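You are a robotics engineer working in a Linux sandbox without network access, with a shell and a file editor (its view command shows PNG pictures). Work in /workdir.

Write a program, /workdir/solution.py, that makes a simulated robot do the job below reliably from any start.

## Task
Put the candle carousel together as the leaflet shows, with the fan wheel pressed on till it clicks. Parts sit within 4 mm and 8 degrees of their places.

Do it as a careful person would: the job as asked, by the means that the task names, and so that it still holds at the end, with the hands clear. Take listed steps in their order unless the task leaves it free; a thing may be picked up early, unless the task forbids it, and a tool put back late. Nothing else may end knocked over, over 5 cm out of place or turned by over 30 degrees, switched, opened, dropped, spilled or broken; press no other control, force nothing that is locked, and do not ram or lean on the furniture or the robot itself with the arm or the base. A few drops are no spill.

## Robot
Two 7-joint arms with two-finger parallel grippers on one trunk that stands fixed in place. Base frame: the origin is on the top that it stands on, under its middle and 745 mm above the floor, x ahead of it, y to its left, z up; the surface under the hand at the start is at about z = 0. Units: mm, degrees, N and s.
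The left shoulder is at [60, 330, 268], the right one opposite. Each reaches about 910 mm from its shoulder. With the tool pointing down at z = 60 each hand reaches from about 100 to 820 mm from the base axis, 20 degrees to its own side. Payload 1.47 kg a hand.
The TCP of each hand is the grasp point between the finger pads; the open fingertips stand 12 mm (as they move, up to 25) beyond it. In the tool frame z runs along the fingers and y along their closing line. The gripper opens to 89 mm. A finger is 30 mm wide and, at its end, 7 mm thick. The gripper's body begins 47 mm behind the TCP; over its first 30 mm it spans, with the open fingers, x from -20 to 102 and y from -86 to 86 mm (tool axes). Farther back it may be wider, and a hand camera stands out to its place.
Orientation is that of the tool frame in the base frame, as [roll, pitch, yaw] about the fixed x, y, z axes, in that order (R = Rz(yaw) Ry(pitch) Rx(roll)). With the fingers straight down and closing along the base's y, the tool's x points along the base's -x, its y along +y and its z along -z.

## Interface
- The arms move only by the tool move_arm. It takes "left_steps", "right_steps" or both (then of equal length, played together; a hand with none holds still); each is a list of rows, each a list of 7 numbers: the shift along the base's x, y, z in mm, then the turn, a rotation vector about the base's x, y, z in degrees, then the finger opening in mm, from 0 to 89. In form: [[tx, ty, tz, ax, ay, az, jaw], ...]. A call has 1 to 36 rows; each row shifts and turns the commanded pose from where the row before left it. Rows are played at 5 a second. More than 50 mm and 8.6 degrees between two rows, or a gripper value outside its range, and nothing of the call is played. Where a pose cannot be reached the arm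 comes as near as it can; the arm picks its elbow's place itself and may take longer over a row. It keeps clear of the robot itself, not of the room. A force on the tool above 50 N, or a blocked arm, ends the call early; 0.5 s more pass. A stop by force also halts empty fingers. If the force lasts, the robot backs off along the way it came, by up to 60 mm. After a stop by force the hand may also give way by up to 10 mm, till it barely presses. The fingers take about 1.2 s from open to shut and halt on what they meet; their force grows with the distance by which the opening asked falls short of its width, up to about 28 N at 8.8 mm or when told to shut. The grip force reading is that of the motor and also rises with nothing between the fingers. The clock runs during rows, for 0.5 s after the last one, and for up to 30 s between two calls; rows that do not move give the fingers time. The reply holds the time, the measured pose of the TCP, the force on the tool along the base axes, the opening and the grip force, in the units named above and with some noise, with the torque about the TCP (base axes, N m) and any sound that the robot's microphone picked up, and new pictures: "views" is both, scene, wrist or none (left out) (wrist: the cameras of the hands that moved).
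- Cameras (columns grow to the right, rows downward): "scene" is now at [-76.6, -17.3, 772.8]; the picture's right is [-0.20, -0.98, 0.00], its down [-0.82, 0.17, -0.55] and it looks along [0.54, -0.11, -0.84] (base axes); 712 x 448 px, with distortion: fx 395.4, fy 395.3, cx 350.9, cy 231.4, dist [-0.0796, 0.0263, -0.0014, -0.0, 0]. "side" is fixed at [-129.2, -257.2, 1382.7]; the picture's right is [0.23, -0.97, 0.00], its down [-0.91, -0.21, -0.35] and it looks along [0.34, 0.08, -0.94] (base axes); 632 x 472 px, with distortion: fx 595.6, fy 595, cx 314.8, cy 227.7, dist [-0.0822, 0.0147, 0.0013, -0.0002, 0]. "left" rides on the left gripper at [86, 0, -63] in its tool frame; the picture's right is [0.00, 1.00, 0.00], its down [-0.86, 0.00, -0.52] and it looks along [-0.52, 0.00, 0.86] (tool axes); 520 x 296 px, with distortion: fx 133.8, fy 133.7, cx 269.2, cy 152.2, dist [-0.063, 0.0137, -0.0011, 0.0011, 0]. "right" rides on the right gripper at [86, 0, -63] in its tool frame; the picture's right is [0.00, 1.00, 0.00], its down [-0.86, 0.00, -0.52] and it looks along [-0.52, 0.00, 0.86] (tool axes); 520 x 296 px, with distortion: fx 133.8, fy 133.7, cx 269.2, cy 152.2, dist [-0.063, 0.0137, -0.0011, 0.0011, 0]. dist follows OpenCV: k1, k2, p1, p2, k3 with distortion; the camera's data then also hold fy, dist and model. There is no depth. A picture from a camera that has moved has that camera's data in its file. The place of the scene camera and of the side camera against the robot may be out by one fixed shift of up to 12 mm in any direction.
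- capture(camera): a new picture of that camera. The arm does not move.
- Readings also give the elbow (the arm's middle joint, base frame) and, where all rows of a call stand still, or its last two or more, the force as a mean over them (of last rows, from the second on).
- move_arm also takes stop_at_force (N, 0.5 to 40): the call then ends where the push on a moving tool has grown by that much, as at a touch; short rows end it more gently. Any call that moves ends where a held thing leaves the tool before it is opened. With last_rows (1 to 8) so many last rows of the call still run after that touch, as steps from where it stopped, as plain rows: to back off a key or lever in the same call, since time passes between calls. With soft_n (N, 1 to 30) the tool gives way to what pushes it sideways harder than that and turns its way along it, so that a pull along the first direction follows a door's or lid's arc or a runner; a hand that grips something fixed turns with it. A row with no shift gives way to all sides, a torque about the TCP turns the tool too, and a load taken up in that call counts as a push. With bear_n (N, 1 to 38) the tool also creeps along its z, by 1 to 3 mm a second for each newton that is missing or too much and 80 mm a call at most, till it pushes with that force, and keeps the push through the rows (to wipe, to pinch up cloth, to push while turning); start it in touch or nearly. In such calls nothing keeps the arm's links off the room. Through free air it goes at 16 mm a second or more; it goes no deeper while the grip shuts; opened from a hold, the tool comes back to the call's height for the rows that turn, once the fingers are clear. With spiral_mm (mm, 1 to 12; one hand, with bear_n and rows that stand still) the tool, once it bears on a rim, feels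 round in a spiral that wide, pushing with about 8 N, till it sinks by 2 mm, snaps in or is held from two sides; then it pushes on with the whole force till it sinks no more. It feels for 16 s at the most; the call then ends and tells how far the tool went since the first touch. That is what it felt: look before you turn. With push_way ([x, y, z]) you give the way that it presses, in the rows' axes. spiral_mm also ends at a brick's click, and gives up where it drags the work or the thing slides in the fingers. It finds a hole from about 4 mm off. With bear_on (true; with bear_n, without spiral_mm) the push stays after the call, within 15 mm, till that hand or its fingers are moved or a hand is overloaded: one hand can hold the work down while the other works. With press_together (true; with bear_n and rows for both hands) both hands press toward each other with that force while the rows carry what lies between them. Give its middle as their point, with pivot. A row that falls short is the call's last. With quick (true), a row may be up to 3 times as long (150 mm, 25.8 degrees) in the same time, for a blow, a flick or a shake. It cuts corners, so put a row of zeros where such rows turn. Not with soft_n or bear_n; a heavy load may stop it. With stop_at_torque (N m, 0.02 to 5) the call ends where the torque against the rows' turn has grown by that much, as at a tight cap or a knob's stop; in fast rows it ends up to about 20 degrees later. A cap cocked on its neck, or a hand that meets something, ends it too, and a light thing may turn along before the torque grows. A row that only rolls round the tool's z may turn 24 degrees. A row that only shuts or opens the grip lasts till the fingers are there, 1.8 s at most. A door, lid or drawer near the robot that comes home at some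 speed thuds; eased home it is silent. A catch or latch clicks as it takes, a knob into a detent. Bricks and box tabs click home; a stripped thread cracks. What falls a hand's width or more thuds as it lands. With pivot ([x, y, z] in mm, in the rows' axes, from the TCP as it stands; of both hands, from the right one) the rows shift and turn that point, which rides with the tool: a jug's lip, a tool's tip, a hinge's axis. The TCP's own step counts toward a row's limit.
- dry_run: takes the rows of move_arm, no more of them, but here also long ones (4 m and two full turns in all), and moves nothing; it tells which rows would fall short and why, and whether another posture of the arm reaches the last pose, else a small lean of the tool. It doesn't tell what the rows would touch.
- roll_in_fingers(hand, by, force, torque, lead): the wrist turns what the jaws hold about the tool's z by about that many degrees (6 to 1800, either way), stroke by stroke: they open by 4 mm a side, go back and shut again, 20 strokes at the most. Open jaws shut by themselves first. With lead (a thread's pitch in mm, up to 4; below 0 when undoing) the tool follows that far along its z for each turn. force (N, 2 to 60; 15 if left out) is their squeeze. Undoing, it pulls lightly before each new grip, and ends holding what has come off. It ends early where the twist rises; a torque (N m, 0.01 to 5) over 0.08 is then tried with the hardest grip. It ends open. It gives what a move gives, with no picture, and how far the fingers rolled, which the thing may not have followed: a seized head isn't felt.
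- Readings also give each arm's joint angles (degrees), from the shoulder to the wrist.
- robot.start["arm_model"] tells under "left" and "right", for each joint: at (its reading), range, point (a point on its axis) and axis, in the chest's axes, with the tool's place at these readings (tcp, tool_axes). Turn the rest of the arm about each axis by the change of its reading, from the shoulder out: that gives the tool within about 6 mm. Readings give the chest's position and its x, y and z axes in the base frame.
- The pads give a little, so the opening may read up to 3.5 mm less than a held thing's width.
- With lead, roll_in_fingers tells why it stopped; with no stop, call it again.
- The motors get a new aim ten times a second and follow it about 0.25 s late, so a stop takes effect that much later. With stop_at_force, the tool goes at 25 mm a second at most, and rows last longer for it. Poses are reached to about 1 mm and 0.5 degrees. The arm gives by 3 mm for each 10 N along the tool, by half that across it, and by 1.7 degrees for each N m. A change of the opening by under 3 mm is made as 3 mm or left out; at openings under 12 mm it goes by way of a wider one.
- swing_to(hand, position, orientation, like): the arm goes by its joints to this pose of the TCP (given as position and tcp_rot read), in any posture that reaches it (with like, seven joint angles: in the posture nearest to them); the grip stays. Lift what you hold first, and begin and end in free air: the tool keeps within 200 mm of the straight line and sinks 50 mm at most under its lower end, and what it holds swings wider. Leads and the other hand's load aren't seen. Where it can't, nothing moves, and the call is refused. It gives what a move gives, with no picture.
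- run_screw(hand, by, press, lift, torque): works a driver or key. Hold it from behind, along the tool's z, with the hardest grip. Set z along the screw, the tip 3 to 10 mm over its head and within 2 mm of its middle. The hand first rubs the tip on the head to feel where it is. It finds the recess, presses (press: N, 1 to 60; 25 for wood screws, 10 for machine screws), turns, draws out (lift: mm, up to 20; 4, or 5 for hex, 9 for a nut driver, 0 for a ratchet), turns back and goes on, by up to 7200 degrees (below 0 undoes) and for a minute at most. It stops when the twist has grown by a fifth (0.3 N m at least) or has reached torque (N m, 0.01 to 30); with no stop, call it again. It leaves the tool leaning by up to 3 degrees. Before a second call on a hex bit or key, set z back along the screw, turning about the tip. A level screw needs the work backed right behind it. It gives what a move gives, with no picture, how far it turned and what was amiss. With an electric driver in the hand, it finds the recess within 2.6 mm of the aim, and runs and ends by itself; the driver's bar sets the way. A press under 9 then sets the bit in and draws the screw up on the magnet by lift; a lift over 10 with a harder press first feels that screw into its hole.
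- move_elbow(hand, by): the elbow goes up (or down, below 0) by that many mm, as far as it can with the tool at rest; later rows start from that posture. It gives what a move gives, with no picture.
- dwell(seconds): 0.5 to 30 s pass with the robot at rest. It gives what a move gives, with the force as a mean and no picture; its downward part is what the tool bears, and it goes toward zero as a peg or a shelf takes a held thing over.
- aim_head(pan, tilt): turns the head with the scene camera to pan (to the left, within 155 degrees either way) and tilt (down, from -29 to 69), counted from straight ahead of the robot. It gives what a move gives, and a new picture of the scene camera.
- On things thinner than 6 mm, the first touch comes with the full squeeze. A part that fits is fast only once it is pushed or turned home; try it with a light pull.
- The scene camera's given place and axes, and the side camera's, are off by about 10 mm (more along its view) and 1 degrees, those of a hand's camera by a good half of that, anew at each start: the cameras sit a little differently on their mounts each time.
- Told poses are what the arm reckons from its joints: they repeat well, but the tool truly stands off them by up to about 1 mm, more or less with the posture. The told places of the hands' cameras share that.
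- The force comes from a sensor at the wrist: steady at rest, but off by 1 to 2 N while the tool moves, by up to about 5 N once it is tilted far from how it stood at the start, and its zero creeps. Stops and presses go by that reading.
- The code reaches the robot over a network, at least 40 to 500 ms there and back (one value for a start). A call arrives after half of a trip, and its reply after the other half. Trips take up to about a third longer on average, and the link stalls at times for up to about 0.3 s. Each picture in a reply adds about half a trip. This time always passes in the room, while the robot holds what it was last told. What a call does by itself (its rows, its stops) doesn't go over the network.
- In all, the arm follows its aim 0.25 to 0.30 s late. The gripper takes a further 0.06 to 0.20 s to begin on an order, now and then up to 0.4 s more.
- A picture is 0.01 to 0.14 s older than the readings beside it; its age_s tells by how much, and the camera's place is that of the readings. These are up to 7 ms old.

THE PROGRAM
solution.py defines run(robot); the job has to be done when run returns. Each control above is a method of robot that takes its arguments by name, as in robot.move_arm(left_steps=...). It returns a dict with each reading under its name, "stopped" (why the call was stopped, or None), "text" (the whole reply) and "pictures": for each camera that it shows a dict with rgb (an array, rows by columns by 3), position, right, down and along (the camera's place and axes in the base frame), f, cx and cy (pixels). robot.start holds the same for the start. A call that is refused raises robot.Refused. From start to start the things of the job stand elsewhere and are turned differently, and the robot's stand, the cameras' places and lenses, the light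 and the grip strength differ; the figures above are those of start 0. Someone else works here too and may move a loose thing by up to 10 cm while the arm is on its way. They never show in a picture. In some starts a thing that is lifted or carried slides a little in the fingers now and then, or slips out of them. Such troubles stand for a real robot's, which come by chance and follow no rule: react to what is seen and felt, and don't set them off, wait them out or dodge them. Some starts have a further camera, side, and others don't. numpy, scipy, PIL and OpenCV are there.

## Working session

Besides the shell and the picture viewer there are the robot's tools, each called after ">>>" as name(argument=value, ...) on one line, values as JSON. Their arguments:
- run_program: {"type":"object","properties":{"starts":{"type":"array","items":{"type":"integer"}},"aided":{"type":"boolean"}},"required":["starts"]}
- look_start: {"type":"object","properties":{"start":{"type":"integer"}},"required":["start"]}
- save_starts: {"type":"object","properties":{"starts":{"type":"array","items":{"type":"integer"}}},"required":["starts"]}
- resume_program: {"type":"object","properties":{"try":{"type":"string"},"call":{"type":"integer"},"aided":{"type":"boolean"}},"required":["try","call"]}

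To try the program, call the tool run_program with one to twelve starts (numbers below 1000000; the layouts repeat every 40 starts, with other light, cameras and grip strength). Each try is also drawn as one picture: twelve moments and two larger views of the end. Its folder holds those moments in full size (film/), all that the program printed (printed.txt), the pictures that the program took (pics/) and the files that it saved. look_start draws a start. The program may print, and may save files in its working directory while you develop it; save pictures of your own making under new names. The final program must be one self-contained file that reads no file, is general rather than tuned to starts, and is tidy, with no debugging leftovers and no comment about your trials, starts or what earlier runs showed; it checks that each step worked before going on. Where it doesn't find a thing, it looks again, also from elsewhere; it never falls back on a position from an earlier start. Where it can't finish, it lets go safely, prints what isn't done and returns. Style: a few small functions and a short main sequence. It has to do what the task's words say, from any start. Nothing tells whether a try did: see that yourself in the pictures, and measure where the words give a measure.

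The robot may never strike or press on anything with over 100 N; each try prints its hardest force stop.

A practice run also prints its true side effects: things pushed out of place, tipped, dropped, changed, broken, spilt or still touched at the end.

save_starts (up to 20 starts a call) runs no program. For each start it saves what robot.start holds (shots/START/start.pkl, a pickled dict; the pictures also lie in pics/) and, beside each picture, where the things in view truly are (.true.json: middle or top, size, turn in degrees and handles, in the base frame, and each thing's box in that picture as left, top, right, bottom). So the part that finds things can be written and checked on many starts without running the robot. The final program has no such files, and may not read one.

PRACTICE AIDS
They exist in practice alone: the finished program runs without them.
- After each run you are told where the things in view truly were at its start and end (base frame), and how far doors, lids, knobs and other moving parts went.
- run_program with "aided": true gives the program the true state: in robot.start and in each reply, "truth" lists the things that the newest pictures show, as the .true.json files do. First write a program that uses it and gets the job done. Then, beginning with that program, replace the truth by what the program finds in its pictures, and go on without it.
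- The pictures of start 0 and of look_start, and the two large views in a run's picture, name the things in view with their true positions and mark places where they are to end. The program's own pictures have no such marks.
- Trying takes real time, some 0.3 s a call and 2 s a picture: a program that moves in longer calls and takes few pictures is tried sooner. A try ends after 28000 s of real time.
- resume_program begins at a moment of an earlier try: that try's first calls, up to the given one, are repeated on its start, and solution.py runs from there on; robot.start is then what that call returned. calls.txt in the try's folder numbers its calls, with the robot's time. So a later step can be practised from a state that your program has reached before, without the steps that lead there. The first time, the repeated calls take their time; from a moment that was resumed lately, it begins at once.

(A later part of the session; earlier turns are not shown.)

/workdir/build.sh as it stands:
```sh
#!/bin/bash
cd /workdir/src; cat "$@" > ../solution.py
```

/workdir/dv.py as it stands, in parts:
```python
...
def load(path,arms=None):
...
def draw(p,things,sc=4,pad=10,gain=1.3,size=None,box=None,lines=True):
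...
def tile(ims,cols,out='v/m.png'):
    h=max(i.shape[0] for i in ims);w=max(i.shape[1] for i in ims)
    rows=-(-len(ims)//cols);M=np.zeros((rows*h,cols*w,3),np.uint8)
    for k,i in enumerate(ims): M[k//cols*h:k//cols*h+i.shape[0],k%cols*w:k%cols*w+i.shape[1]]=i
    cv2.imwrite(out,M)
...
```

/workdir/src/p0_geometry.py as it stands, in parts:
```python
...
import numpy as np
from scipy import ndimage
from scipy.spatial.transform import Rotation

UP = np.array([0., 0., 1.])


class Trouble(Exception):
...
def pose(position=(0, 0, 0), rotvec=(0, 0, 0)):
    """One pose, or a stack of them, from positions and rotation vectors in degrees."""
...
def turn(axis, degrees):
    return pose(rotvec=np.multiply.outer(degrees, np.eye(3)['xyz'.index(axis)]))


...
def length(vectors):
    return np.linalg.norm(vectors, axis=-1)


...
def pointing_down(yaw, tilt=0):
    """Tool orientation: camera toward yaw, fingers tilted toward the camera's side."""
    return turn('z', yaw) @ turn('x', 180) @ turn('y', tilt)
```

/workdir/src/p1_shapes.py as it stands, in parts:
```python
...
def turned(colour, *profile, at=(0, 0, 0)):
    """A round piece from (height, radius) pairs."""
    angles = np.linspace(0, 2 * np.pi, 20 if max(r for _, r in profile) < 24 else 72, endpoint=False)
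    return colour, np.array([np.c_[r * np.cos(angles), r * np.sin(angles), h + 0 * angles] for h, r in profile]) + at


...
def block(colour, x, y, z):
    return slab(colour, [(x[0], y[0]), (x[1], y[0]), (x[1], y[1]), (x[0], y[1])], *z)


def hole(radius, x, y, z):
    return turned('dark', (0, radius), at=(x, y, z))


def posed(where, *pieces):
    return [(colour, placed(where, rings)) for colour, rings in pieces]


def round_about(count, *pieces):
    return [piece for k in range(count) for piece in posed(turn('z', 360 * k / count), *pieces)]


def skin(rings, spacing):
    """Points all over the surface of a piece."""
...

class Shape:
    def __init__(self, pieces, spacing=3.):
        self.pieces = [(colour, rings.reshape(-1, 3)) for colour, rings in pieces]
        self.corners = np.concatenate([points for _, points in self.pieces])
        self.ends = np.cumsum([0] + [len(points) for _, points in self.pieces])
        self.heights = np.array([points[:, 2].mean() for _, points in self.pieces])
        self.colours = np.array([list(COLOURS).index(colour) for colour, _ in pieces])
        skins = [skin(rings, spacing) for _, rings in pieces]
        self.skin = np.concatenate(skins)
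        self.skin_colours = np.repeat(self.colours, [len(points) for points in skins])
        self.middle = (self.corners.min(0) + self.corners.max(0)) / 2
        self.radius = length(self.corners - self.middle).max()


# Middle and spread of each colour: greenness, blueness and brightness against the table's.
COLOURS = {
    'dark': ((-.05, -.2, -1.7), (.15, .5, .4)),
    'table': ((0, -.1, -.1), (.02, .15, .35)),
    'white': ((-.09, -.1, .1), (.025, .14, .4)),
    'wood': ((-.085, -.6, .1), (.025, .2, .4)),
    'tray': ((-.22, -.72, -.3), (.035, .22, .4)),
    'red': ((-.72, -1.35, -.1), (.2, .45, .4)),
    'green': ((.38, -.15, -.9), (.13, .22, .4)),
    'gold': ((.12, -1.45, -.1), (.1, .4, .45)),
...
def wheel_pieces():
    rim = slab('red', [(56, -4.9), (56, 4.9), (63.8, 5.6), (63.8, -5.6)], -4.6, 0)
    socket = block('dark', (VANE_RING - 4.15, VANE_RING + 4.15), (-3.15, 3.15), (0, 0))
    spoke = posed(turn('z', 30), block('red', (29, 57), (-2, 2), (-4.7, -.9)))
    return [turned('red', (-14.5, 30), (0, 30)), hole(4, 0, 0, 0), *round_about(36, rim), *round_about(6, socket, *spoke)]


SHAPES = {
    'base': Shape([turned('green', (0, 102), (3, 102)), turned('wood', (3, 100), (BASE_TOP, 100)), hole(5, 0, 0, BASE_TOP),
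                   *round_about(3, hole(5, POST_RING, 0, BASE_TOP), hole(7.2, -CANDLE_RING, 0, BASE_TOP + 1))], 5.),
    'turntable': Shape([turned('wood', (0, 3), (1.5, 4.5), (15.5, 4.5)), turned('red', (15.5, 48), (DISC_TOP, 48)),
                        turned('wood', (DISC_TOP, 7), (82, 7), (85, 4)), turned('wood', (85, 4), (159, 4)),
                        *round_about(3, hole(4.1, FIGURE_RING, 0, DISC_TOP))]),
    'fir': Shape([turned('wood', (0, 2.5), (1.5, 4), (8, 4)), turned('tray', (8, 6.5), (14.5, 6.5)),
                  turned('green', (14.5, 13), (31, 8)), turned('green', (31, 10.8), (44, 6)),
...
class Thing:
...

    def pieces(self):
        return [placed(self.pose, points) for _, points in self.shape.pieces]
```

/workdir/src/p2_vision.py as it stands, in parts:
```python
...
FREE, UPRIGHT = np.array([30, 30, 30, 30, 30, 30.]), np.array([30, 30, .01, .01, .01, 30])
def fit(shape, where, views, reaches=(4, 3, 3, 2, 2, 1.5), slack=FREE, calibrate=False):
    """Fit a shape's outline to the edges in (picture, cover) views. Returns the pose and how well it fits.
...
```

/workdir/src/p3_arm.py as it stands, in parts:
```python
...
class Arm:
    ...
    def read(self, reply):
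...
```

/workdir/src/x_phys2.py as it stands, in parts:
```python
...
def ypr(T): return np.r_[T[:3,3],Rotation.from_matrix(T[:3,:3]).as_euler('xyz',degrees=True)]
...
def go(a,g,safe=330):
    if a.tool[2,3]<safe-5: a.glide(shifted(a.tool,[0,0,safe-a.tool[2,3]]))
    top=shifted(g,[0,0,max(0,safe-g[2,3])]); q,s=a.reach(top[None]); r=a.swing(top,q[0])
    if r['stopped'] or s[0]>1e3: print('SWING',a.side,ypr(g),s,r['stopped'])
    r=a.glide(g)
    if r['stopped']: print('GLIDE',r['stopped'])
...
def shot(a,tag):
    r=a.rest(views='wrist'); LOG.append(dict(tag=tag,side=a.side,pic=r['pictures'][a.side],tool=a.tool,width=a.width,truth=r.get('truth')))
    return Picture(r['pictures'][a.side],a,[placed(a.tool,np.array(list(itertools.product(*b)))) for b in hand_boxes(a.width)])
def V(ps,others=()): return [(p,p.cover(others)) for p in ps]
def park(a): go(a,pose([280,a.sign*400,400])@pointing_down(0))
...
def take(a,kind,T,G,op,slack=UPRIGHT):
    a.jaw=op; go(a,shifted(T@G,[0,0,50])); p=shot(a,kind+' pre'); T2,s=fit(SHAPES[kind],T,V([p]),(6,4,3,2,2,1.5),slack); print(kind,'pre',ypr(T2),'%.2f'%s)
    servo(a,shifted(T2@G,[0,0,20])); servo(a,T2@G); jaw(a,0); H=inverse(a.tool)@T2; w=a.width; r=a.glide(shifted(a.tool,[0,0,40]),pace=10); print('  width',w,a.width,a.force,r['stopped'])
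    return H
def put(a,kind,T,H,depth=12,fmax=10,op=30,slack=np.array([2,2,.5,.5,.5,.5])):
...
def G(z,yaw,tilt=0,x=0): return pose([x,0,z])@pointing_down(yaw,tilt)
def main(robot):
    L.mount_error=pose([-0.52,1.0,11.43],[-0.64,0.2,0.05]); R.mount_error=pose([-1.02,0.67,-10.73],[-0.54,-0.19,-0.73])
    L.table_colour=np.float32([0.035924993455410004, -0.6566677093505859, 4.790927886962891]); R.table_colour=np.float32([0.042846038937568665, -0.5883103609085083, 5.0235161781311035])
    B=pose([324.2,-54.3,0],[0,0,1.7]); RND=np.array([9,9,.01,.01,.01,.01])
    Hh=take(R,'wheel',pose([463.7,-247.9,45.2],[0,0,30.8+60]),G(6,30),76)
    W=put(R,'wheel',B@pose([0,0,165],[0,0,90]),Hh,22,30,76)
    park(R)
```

>>> resume_program(try="012_start0", call=479, aided=true)

```text
start 0: the program ran to its end; ended at 886 s after 66 calls; force stops 0; side effects: none; picture: runs/013_start0/film.png
truly, at the start (base frame, mm): carousel base middle [324.0, -53.0, 9.0], turned -88.0 degrees; red turntable middle [470.0, 130.0, 87.0], turned -90.0 degrees; wooden fir middle [259.0, 93.0, 31.0], turned -85.0 degrees; wooden snowman middle [365.0, 319.0, 28.0], turned -110.0 degrees; wooden bell middle [254.0, 138.0, 25.0], turned -90.0 degrees; turned post middle [500.0, 225.0, 71.0], turned -90.0 degrees; red candle middle [368.0, 105.0, 41.0], turned -90.0 degrees; turned post middle [470.0, 280.0, 71.0], turned -90.0 degrees; red candle middle [368.0, 165.0, 41.0], turned -90.0 degrees; turned post middle [435.0, 225.0, 71.0], turned -90.0 degrees; red candle middle [368.0, 225.0, 41.0], turned -90.0 degrees; green crown piece middle [340.0, -242.0, 31.0], turned -29.0 degrees; fan vane middle [397.0, -528.0, 9.0], turned -81.0 degrees; fan vane middle [340.0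, -391.0, 29.0], turned 91.0 degrees; fan vane middle [384.0, -390.0, 29.0], turned 91.0 degrees; fan vane middle [608.0, -436.0, 9.0], turned -36.0 degrees
truly, at the end (base frame, mm): carousel base middle [325.0, -53.0, 9.0], turned -88.0 degrees; red turntable middle [325.0, -54.0, 84.0], turned -88.0 degrees; wooden fir middle [341.0, -80.0, 56.0], turned 18.0 degrees; wooden snowman middle [340.0, -26.0, 53.0], turned -135.0 degrees; wooden bell middle [294.0, -55.0, 49.0], turned -103.0 degrees; turned post middle [389.0, -51.0, 68.0], turned -88.0 degrees; red candle middle [364.0, 20.0, 41.0], turned 122.0 degrees; turned post middle [292.0, 1.0, 68.0], turned -58.0 degrees; red candle middle [242.0, -56.0, 41.0], turned -118.0 degrees; turned post middle [295.0, -110.0, 68.0], turned 61.0 degrees; red candle middle [369.0, -124.0, 41.0], turned 2.0 degrees; green crown piece middle [318.0, -41.0, 123.0], turned 32.0 degrees; fan vane middle [397.0, -528.0, 9.0], turned -81.0 degrees; fan vane middle [340.0, -391.0, 29.0], turned 91.0 degrees; fan vane middle [384.0, -390.0, 29.0], turned 91.0 degrees; fan vane middle [608.0, -436.0, 9.0], turned -36.0 degrees
wheel pre [ 464.  -247.6   45.2   -0.     0.    90.8] 0.65
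  width 60.9 60.9 [ 0.1  0.3 -0.6] None
  inhand [ 0.8  0.2 -0.   0.2 -0.1 -0.3] 0.74
    [ 0.5  0.4 14.7] [-0.3 -0.5  4. ] []
    [ 0.9  0.4 14.5] [-1.  -0.8  7.7] []
    [ 0.9  0.6 14.5] [-0.7 -1.2  9.4] []
    [ 1.   0.9 14.5] [-0.8 -1.5 11.3] []
    [ 1.4  1.6 14.2] [-1.2 -2.  14.5] []
    [ 1.9  1.8 14. ] [-1.1 -1.4 15.8] []
    [ 1.9  2.2 13.8] [-0.6 -1.7 17.2] []
    [ 2.   2.1 10.9] [-1.6 -1.5 16.4] ['heard: snap']
    [ 1.7  1.9 10.9] [-1.2 -1.8 17.6] []
    [ 2.5  3.  10.5] [-1.5 -1.5 19.3] []
    [ 2.9  3.  10.1] [-1.5 -1.  21.2] []
    [3.  3.6 8.9] [-1.5 -1.3 21.4] []
    [3.4 3.4 7.6] [-1.6 -1.1 21.7] []
    [2.8 3.5 6.4] [-1.1 -1.3 21.4] []
    [3.  3.4 4.6] [-1.4 -1.  21.2] []
    [3.1 3.4 2.9] [-1.5 -1.3 21.5] []
    [2.8 3.7 1.3] [-1.5 -1.4 21.3] []
    [ 3.4  3.5 -0.5] [-1.4 -1.1 21.1] []
    [ 3.2  3.4 -1.6] [-1.4 -1.  21.1] []
    [ 2.8  3.6 -3.4] [-1.2 -1.2 21.1] []
    [ 2.9  3.4 -5.1] [-1.2 -1.4 21. ] []
    [ 2.9  3.5 -6.5] [-1.  -1.1 20.7] []
    [ 3.   3.2 -8.3] [-1.6 -1.2 20.5] []
    [ 3.9  3.8 -9.7] [-1.3 -0.9 20.7] []
    [  3.2   3.6 -11.2] [-0.7 -1.3 20.4] []
    [  1.2   1.3 -19.1] [ 0.2 -0.3  9.5] []
    [  1.4   1.5 -19.6] [-1.4 -1.  13.2] []
    [  1.6   1.6 -19.6] [-1.9 -1.2 15.1] []
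    [  1.8   2.2 -19.8] [-2.7 -1.6 18.5] []
    [  1.8   2.4 -19.9] [-2.5 -1.8 20.3] []
    [  2.3   2.7 -20. ] [-3.5 -1.9 22.3] []
    [  2.7   3.7 -20.2] [-3.3 -2.6 25.4] []
    [  2.9   3.9 -20.4] [-3.6 -2.9 27.4] []
  end [327.1 -50.4 144.6   0.1  -0.4  92.1]
  after [325.1 -55.1 165.4   1.3  -1.6  91. ] 0.10
```

```bash
cd /workdir; tail -1 runs/013_start0/calls.txt; python - <<'E'
s=open('src/x_phys2.py').read()
a=s.index("    Hh=take(R,'wheel'")
s=s[:a]+'''    ps=[]
    for p,yaw,t in (((325,-100,215),-90,-45),((325,-54,240),0,0),((325,-54,240),90,-10),((325,-140,165),-90,-55)):
        go(R,pose(p)@pointing_down(yaw,t)); ps.append(shot(R,'look'))
    W,sc=max([fit(SHAPES['wheel'],pose([325,-54,z],[0,0,92]),V(ps),(4,3,3,2,2,1.5)) for z in (168,172,176,180)],key=lambda x:x[1]); print('wheel',ypr(W),sc)
    W=pose(W[:3,3],[0,0,ypr(W)[5]])
    for p,k in (((384,-437,16),0),((340,-438,16),-1)):
        Hh=take(R,'vane',pose(p,[0,0,91]),G(38,180,0,19),22)
        put(R,'vane',W@turn('z',60*k)@pose([20,0,-10]),Hh,11,10,18)
        go(R,pose([325,-54,260])@pointing_down(0)); p=shot(R,'look'); W,sc=fit(SHAPES['wheel'],W,V([p]),(4,3,3,2,2,1.5),UPRIGHT); print('wheel',ypr(W),sc)
    park(R)
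    Hh=take(L,'finial',pose([482.3,352.7,0],[0,0,60]),G(50,0,0),34,RND)
    put(L,'finial',W@pose([0,0,-9],[0,0,-90]),Hh,10,8,28)
    park(L)
    for p,yaw,t in (((325,-130,235),-90,-45),):
        go(R,pose(p)@pointing_down(yaw,t)); ps.append(shot(R,'look'))
    park(R)
'''
open('src/x_phys2.py','w').write(s)
E
./build.sh p0_geometry.py p1_shapes.py p2_vision.py p3_arm.py x_phys2.py && python -c "import solution; print(solution.run)"
```

```text
545 885.4 s move_arm
<function run at 0x7fd349748900>
```

>>> resume_program(try="013_start0", call=545, aided=true)

```text
start 0: the program ran to its end; ended at 1132 s after 147 calls; force stops 0; side effects: none; picture: runs/014_start0/film.png
truly, at the start (base frame, mm): carousel base middle [324.0, -53.0, 9.0], turned -88.0 degrees; red turntable middle [470.0, 130.0, 87.0], turned -90.0 degrees; wooden fir middle [259.0, 93.0, 31.0], turned -85.0 degrees; wooden snowman middle [365.0, 319.0, 28.0], turned -110.0 degrees; wooden bell middle [254.0, 138.0, 25.0], turned -90.0 degrees; turned post middle [500.0, 225.0, 71.0], turned -90.0 degrees; red candle middle [368.0, 105.0, 41.0], turned -90.0 degrees; turned post middle [470.0, 280.0, 71.0], turned -90.0 degrees; red candle middle [368.0, 165.0, 41.0], turned -90.0 degrees; turned post middle [435.0, 225.0, 71.0], turned -90.0 degrees; red candle middle [368.0, 225.0, 41.0], turned -90.0 degrees; green crown piece middle [340.0, -242.0, 31.0], turned -29.0 degrees; fan vane middle [397.0, -528.0, 9.0], turned -81.0 degrees; fan vane middle [340.0, -391.0, 29.0], turned 91.0 degrees; fan vane middle [384.0, -390.0, 29.0], turned 91.0 degrees; fan vane middle [608.0, -436.0, 9.0], turned -36.0 degrees
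truly, at the end (base frame, mm): carousel base middle [325.0, -53.0, 9.0], turned -88.0 degrees; red turntable middle [325.0, -54.0, 84.0], turned -89.0 degrees; wooden fir middle [341.0, -80.0, 56.0], turned 17.0 degrees; wooden snowman middle [340.0, -27.0, 53.0], turned -136.0 degrees; wooden bell middle [294.0, -54.0, 49.0], turned -104.0 degrees; turned post middle [389.0, -51.0, 68.0], turned -88.0 degrees; red candle middle [364.0, 20.0, 41.0], turned 122.0 degrees; turned post middle [292.0, 1.0, 68.0], turned -58.0 degrees; red candle middle [242.0, -56.0, 41.0], turned -118.0 degrees; turned post middle [295.0, -110.0, 68.0], turned 61.0 degrees; red candle middle [369.0, -124.0, 41.0], turned 2.0 degrees; green crown piece middle [318.0, -41.0, 123.0], turned 32.0 degrees; fan vane middle [397.0, -528.0, 9.0], turned -81.0 degrees; fan vane middle [383.0, -19.0, 181.0], turned 31.0 degrees; fan vane middle [323.0, 14.0, 181.0], turned 91.0 degrees; fan vane middle [608.0, -436.0, 9.0], turned -36.0 degrees
wheel [325.1 -54.1 178.2  -0.    0.1  92.2] 0.6456981797910022
vane pre [ 384.6 -437.5   16.    -0.    -0.    90.5] 0.72
  width 10.1 10.1 [ 0.4 -0.1 -0.2] None
  inhand [ 0.9 -0.4 -0.   0.   0.   0. ] 0.27
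    [ 0.1 -0.  -0.4] [-0.1  1.2  1.8] []
    [ 0.3  0.2 -0.5] [-0.3  1.2  4. ] []
    [ 1.1  0.9 -0.6] [-1.   1.2  7.3] []
    [ 0.6  1.3 -0.7] [-1.   0.8  8.6] []
    [ 1.4  1.4 -0.7] [-1.2  1.3 11.8] []
  end [325.8 -32.9 167.5  -0.2   0.1  92.2]
  after [325.  -33.9 167.7  -0.2  -0.6  91.8] 0.54
wheel [325.6 -54.4 178.2  -0.   -0.   91.3] 0.6383741928138111
vane pre [ 340.7 -438.1   16.    -0.    -0.    90.8] 0.74
  width 10.1 10.1 [ 0.7 -0.3 -0.4] None
  inhand [ 0.9 -0.3  0.1  0.   0.   0. ] 0.54
    [ 0.5  0.  -0.5] [1.3 0.7 2.9] []
    [ 0.8  0.3 -0.6] [1.  0.7 4.9] []
    [ 1.1  0.  -0.4] [0.6 0.5 8.3] []
    [ 0.9  0.3 -0.4] [ 0.6  0.5 10. ] []
    [ 1.2  1.  -1.1] [ 0.7  0.1 12.6] []
  end [343.8 -43.  167.1   0.1   0.   31.5]
  after [342.7 -43.8 167.4  -0.3  -0.6  30.5] 0.49
wheel [325.3 -54.5 178.2  -0.   -0.   90.9] 0.5795262730564501
finial pre [482.8 353.6  -0.    0.    0.   60. ] 0.49
  width 17.1 17.1 [-0.8 -0.2 -0.2] None
  inhand [ 1.  -0.3 -0.   0.  -0.   0. ] 0.20
    [ 0.3 -0.2 -0.3] [ 0.1 -0.5  0.9] []
    [ 0.3 -0.2 -0.4] [ 0.  -0.5  3.8] []
    [ 0.1 -0.6 -0.4] [0.3 0.  5.1] []
    [ 0.4 -0.7 -0.5] [-0.3  0.   7.8] []
    [ 0.6 -1.  -0.6] [-0.3  0.   9. ] []
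  end [326.1 -56.2 168.6  -0.8  -0.1   1.4]
  after [325.6 -54.5 168.6   0.5   0.4   0.9] 0.33
```

```bash
cd /workdir; cat > t.py <<'E'
from dv import *
arms,P=load('runs/014_start0/log.pkl')
arms['right'].mount_error=pose([-1.02,0.67,-10.73],[-0.54,-0.19,-0.73]); ims=[]
W=Thing('wheel',pose([325.1,-54.1,178.2],[0,0,92.2])); Lk=[p for p in P if p.tag=='look']
ims=[draw(p,[W],size=700,pad=25,lines=l) for p,l in ((Lk[3],1),(Lk[-1],0))]
ims+=[draw(p,[W],size=700,box=[[190,80],[350,240]],lines=0) for p in P if p.tag in('vane hover',)]
tile(ims,2)
a,H=load('runs/007_start0/log.pkl'); H=[p for p in H if p.tag=='leaf']
tile([np.clip(cv2.resize(p.rgb[:,130:410,::-1],None,fx=2,fy=2,interpolation=cv2.INTER_CUBIC),0,255).astype(np.uint8)[::-1,::-1] for p in H],3,'v/m2.png')
E
python t.py
```

```text
(no output)
```

View /workdir/v/m.png

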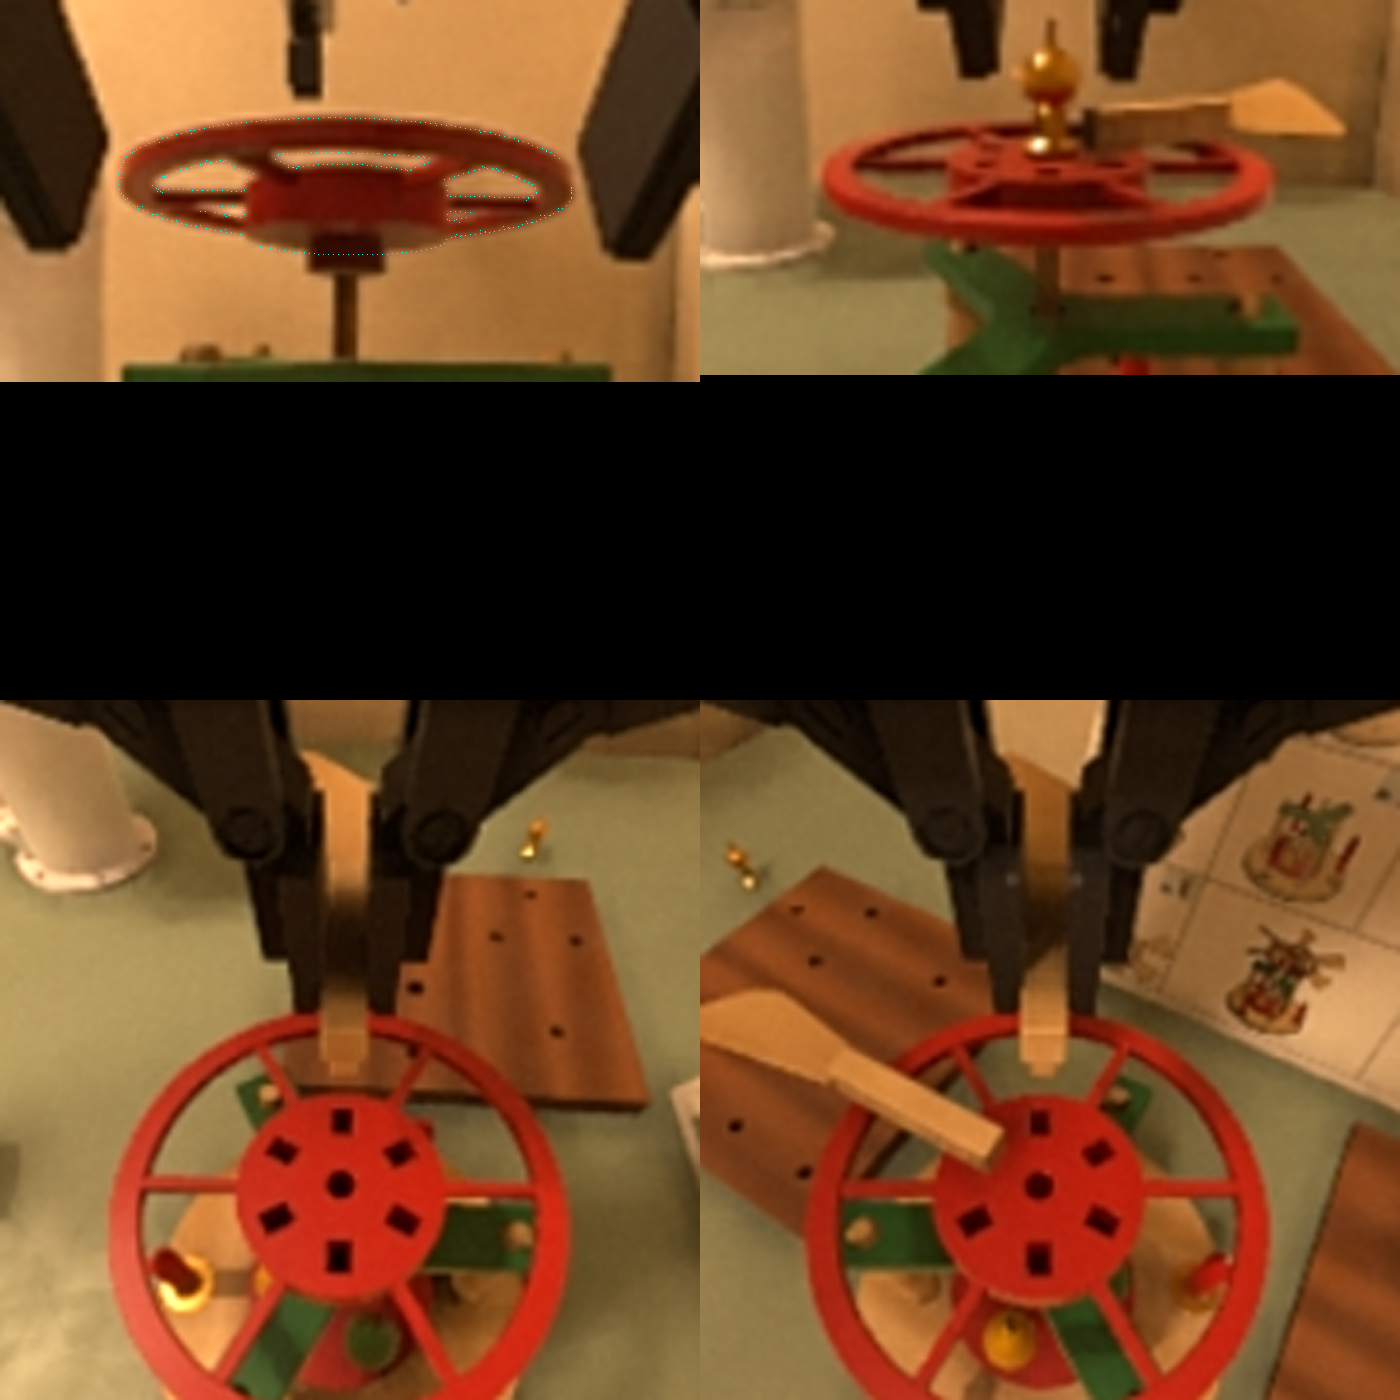

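View /workdir/v/m2.png

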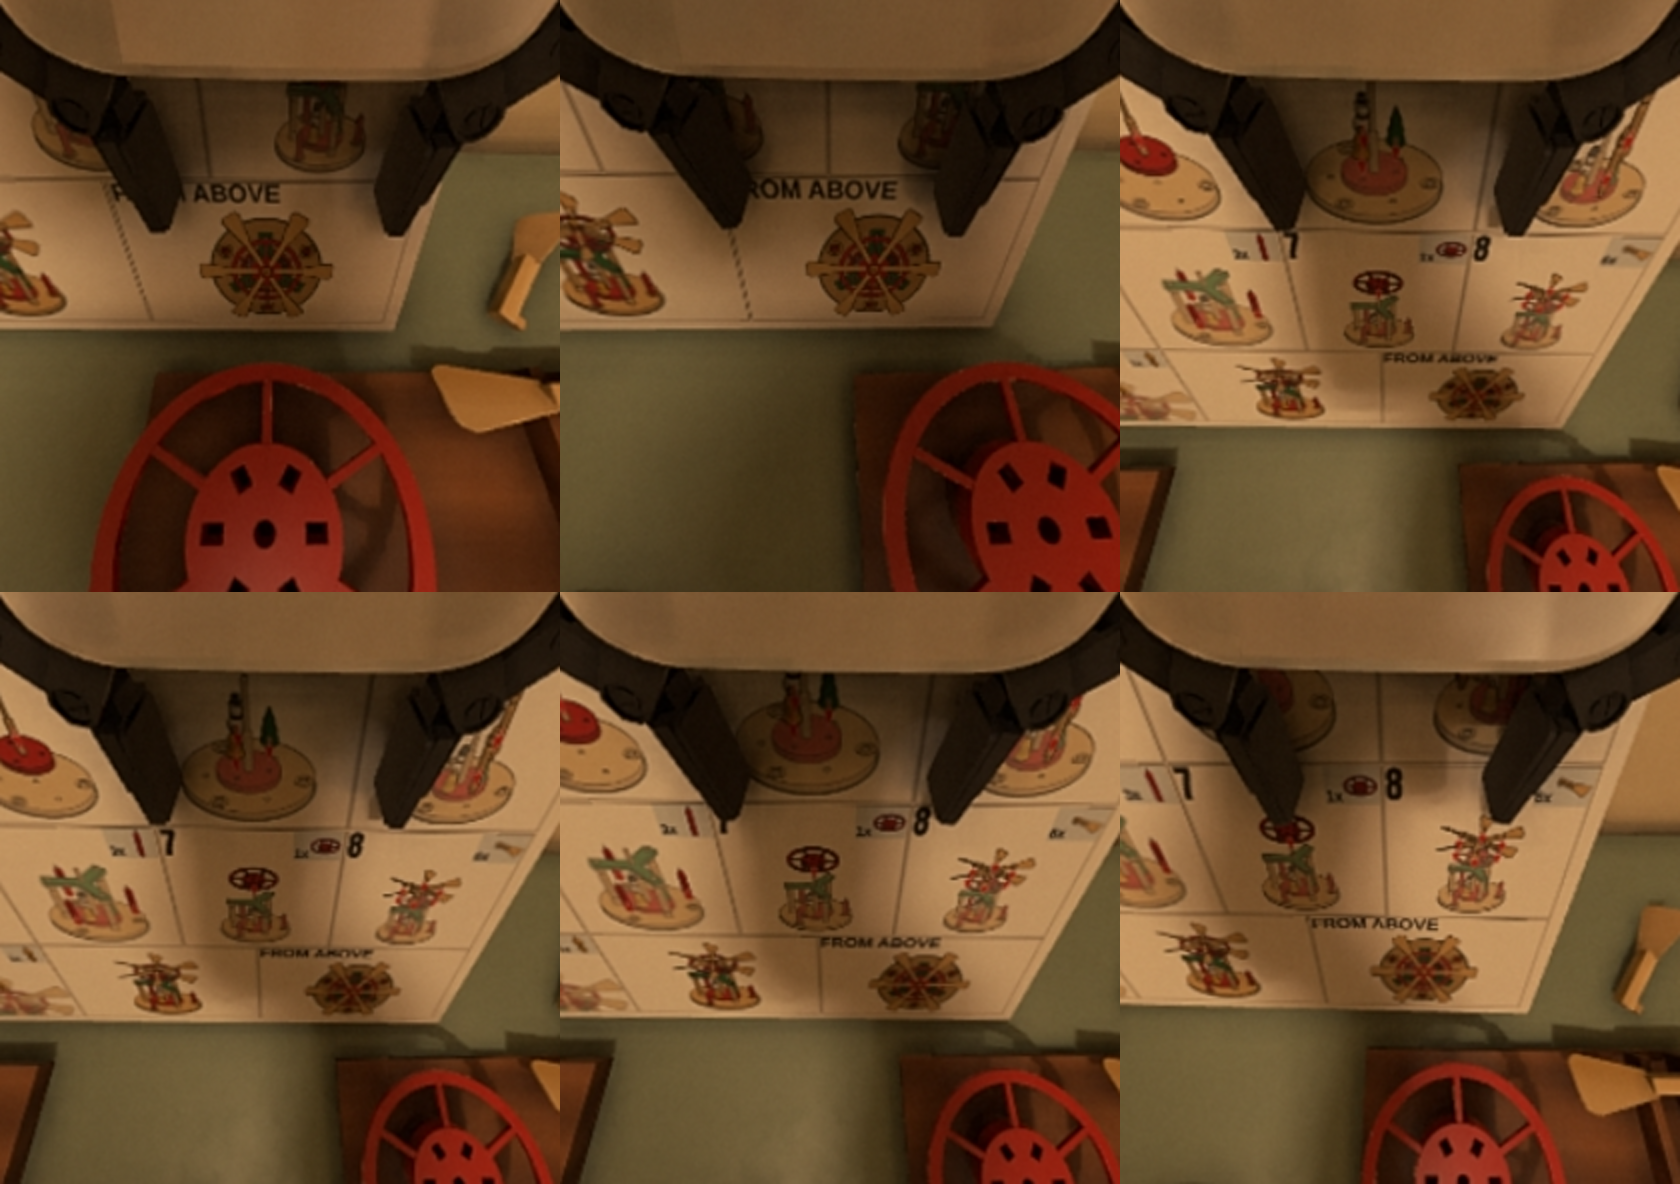

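```bash
cd /workdir
python - <<'E'
s=open('src/p1_shapes.py').read()
a=s.index("class Shape:"); b=s.index("# Middle and spread")
s=s[:a]+'''class Shape:
    def __init__(self, pieces, spacing=3.):
        self.spacing = spacing
        self.corners = np.concatenate([rings.reshape(-1, 3) for _, rings in pieces])
        self.ends = np.cumsum([0] + [rings.size // 3 for _, rings in pieces])
        self.heights = np.array([rings[..., 2].mean() for _, rings in pieces])
        self.colours = np.array([list(COLOURS).index(colour) for colour, _ in pieces])
        skins = [skin(rings, spacing) for _, rings in pieces]
        self.skin = np.concatenate(skins)
        self.skin_colours = np.repeat(self.colours, [len(points) for points in skins])
        self.middle = (self.corners.min(0) + self.corners.max(0)) / 2
        self.radius = length(self.corners - self.middle).max()

    def probes(self, count):
        """Points on the shape and points just off it, and the colour that each of them has or lacks."""
        on = CHANCE.choice(len(self.skin), count)
        around = self.skin[CHANCE.choice(len(self.skin), 50 * count)] + CHANCE.normal(0, 8, (50 * count, 3))
        gap, nearest = cKDTree(self.skin).query(around)
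        off = np.flatnonzero((gap > 6) & (gap < 14))[:count]
        return np.array([self.skin[on], around[off]]), self.skin_colours[np.array([on, nearest[off]])]


'''+s[b:]
s=s.replace("return [turned('red', (-14.5, 30), (0, 30)), hole(4, 0, 0, 0), *round_about(36, rim), *round_about(6, socket, *spoke)]",
"""return [turned('red', (-25, 12), (-14.5, 12)), turned('red', (-14.5, 30), (0, 30)), hole(4, 0, 0, 0),
            *round_about(36, rim), *round_about(6, socket, *spoke)]""")
s=s.replace("SHAPES = {\n","""SHAPES = {
    'leaflet': Shape(posed(pose((0, 0, 5.6), (0, 30.4, 0)), block('white', (0, 1), (-210, 210), (0, 311))), 8.),
    'rack': Shape([block('tray', (-144.5, 125), (-20, 253), (0, 9)), block('tray', (-124, 124), (-15, 12), (9, 26.5)),
                   block('tray', (-124, 124), (37.5, 45), (9, 26.5)), turned('tray', (9, 22), (26, 22), at=(-67, 184, 0))], 5.),
    'tray': Shape([block('tray', (-124.5, 124.5), (-110.5, 110.5), (0, 22))], 5.),
    'robot': Shape([turned('dark', (0, 75), (500, 75)), *(turned('white', (0, 65), (200, 65), at=(60, y, 0)) for y in (-330, 330))], 8.),
""")
a=s.index("\n    def pieces(self):"); s=s[:a]
open('src/p1_shapes.py','w').write(s)
s=open('src/p0_geometry.py').read()
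s=s.replace("from scipy import ndimage\n","from scipy.spatial import cKDTree\n").replace("UP = np.array([0., 0., 1.])\n","UP = np.array([0., 0., 1.])\nCHANCE = np.random.default_rng(0)\n")
open('src/p0_geometry.py','w').write(s)
E
cat > t.py <<'E'
import numpy as np,cv2,pickle
ims=[]
for s in (1,10,16,28):
    e=pickle.load(open(f'runs/009_start{s}/log.pkl','rb'))[0]; ims.append(e['pic']['rgb'][:,:,::-1])
cv2.imwrite('v/m.png',np.vstack([np.hstack(ims[:2]),np.hstack(ims[2:])]))
E
python t.py
```

```text
(no output)
```

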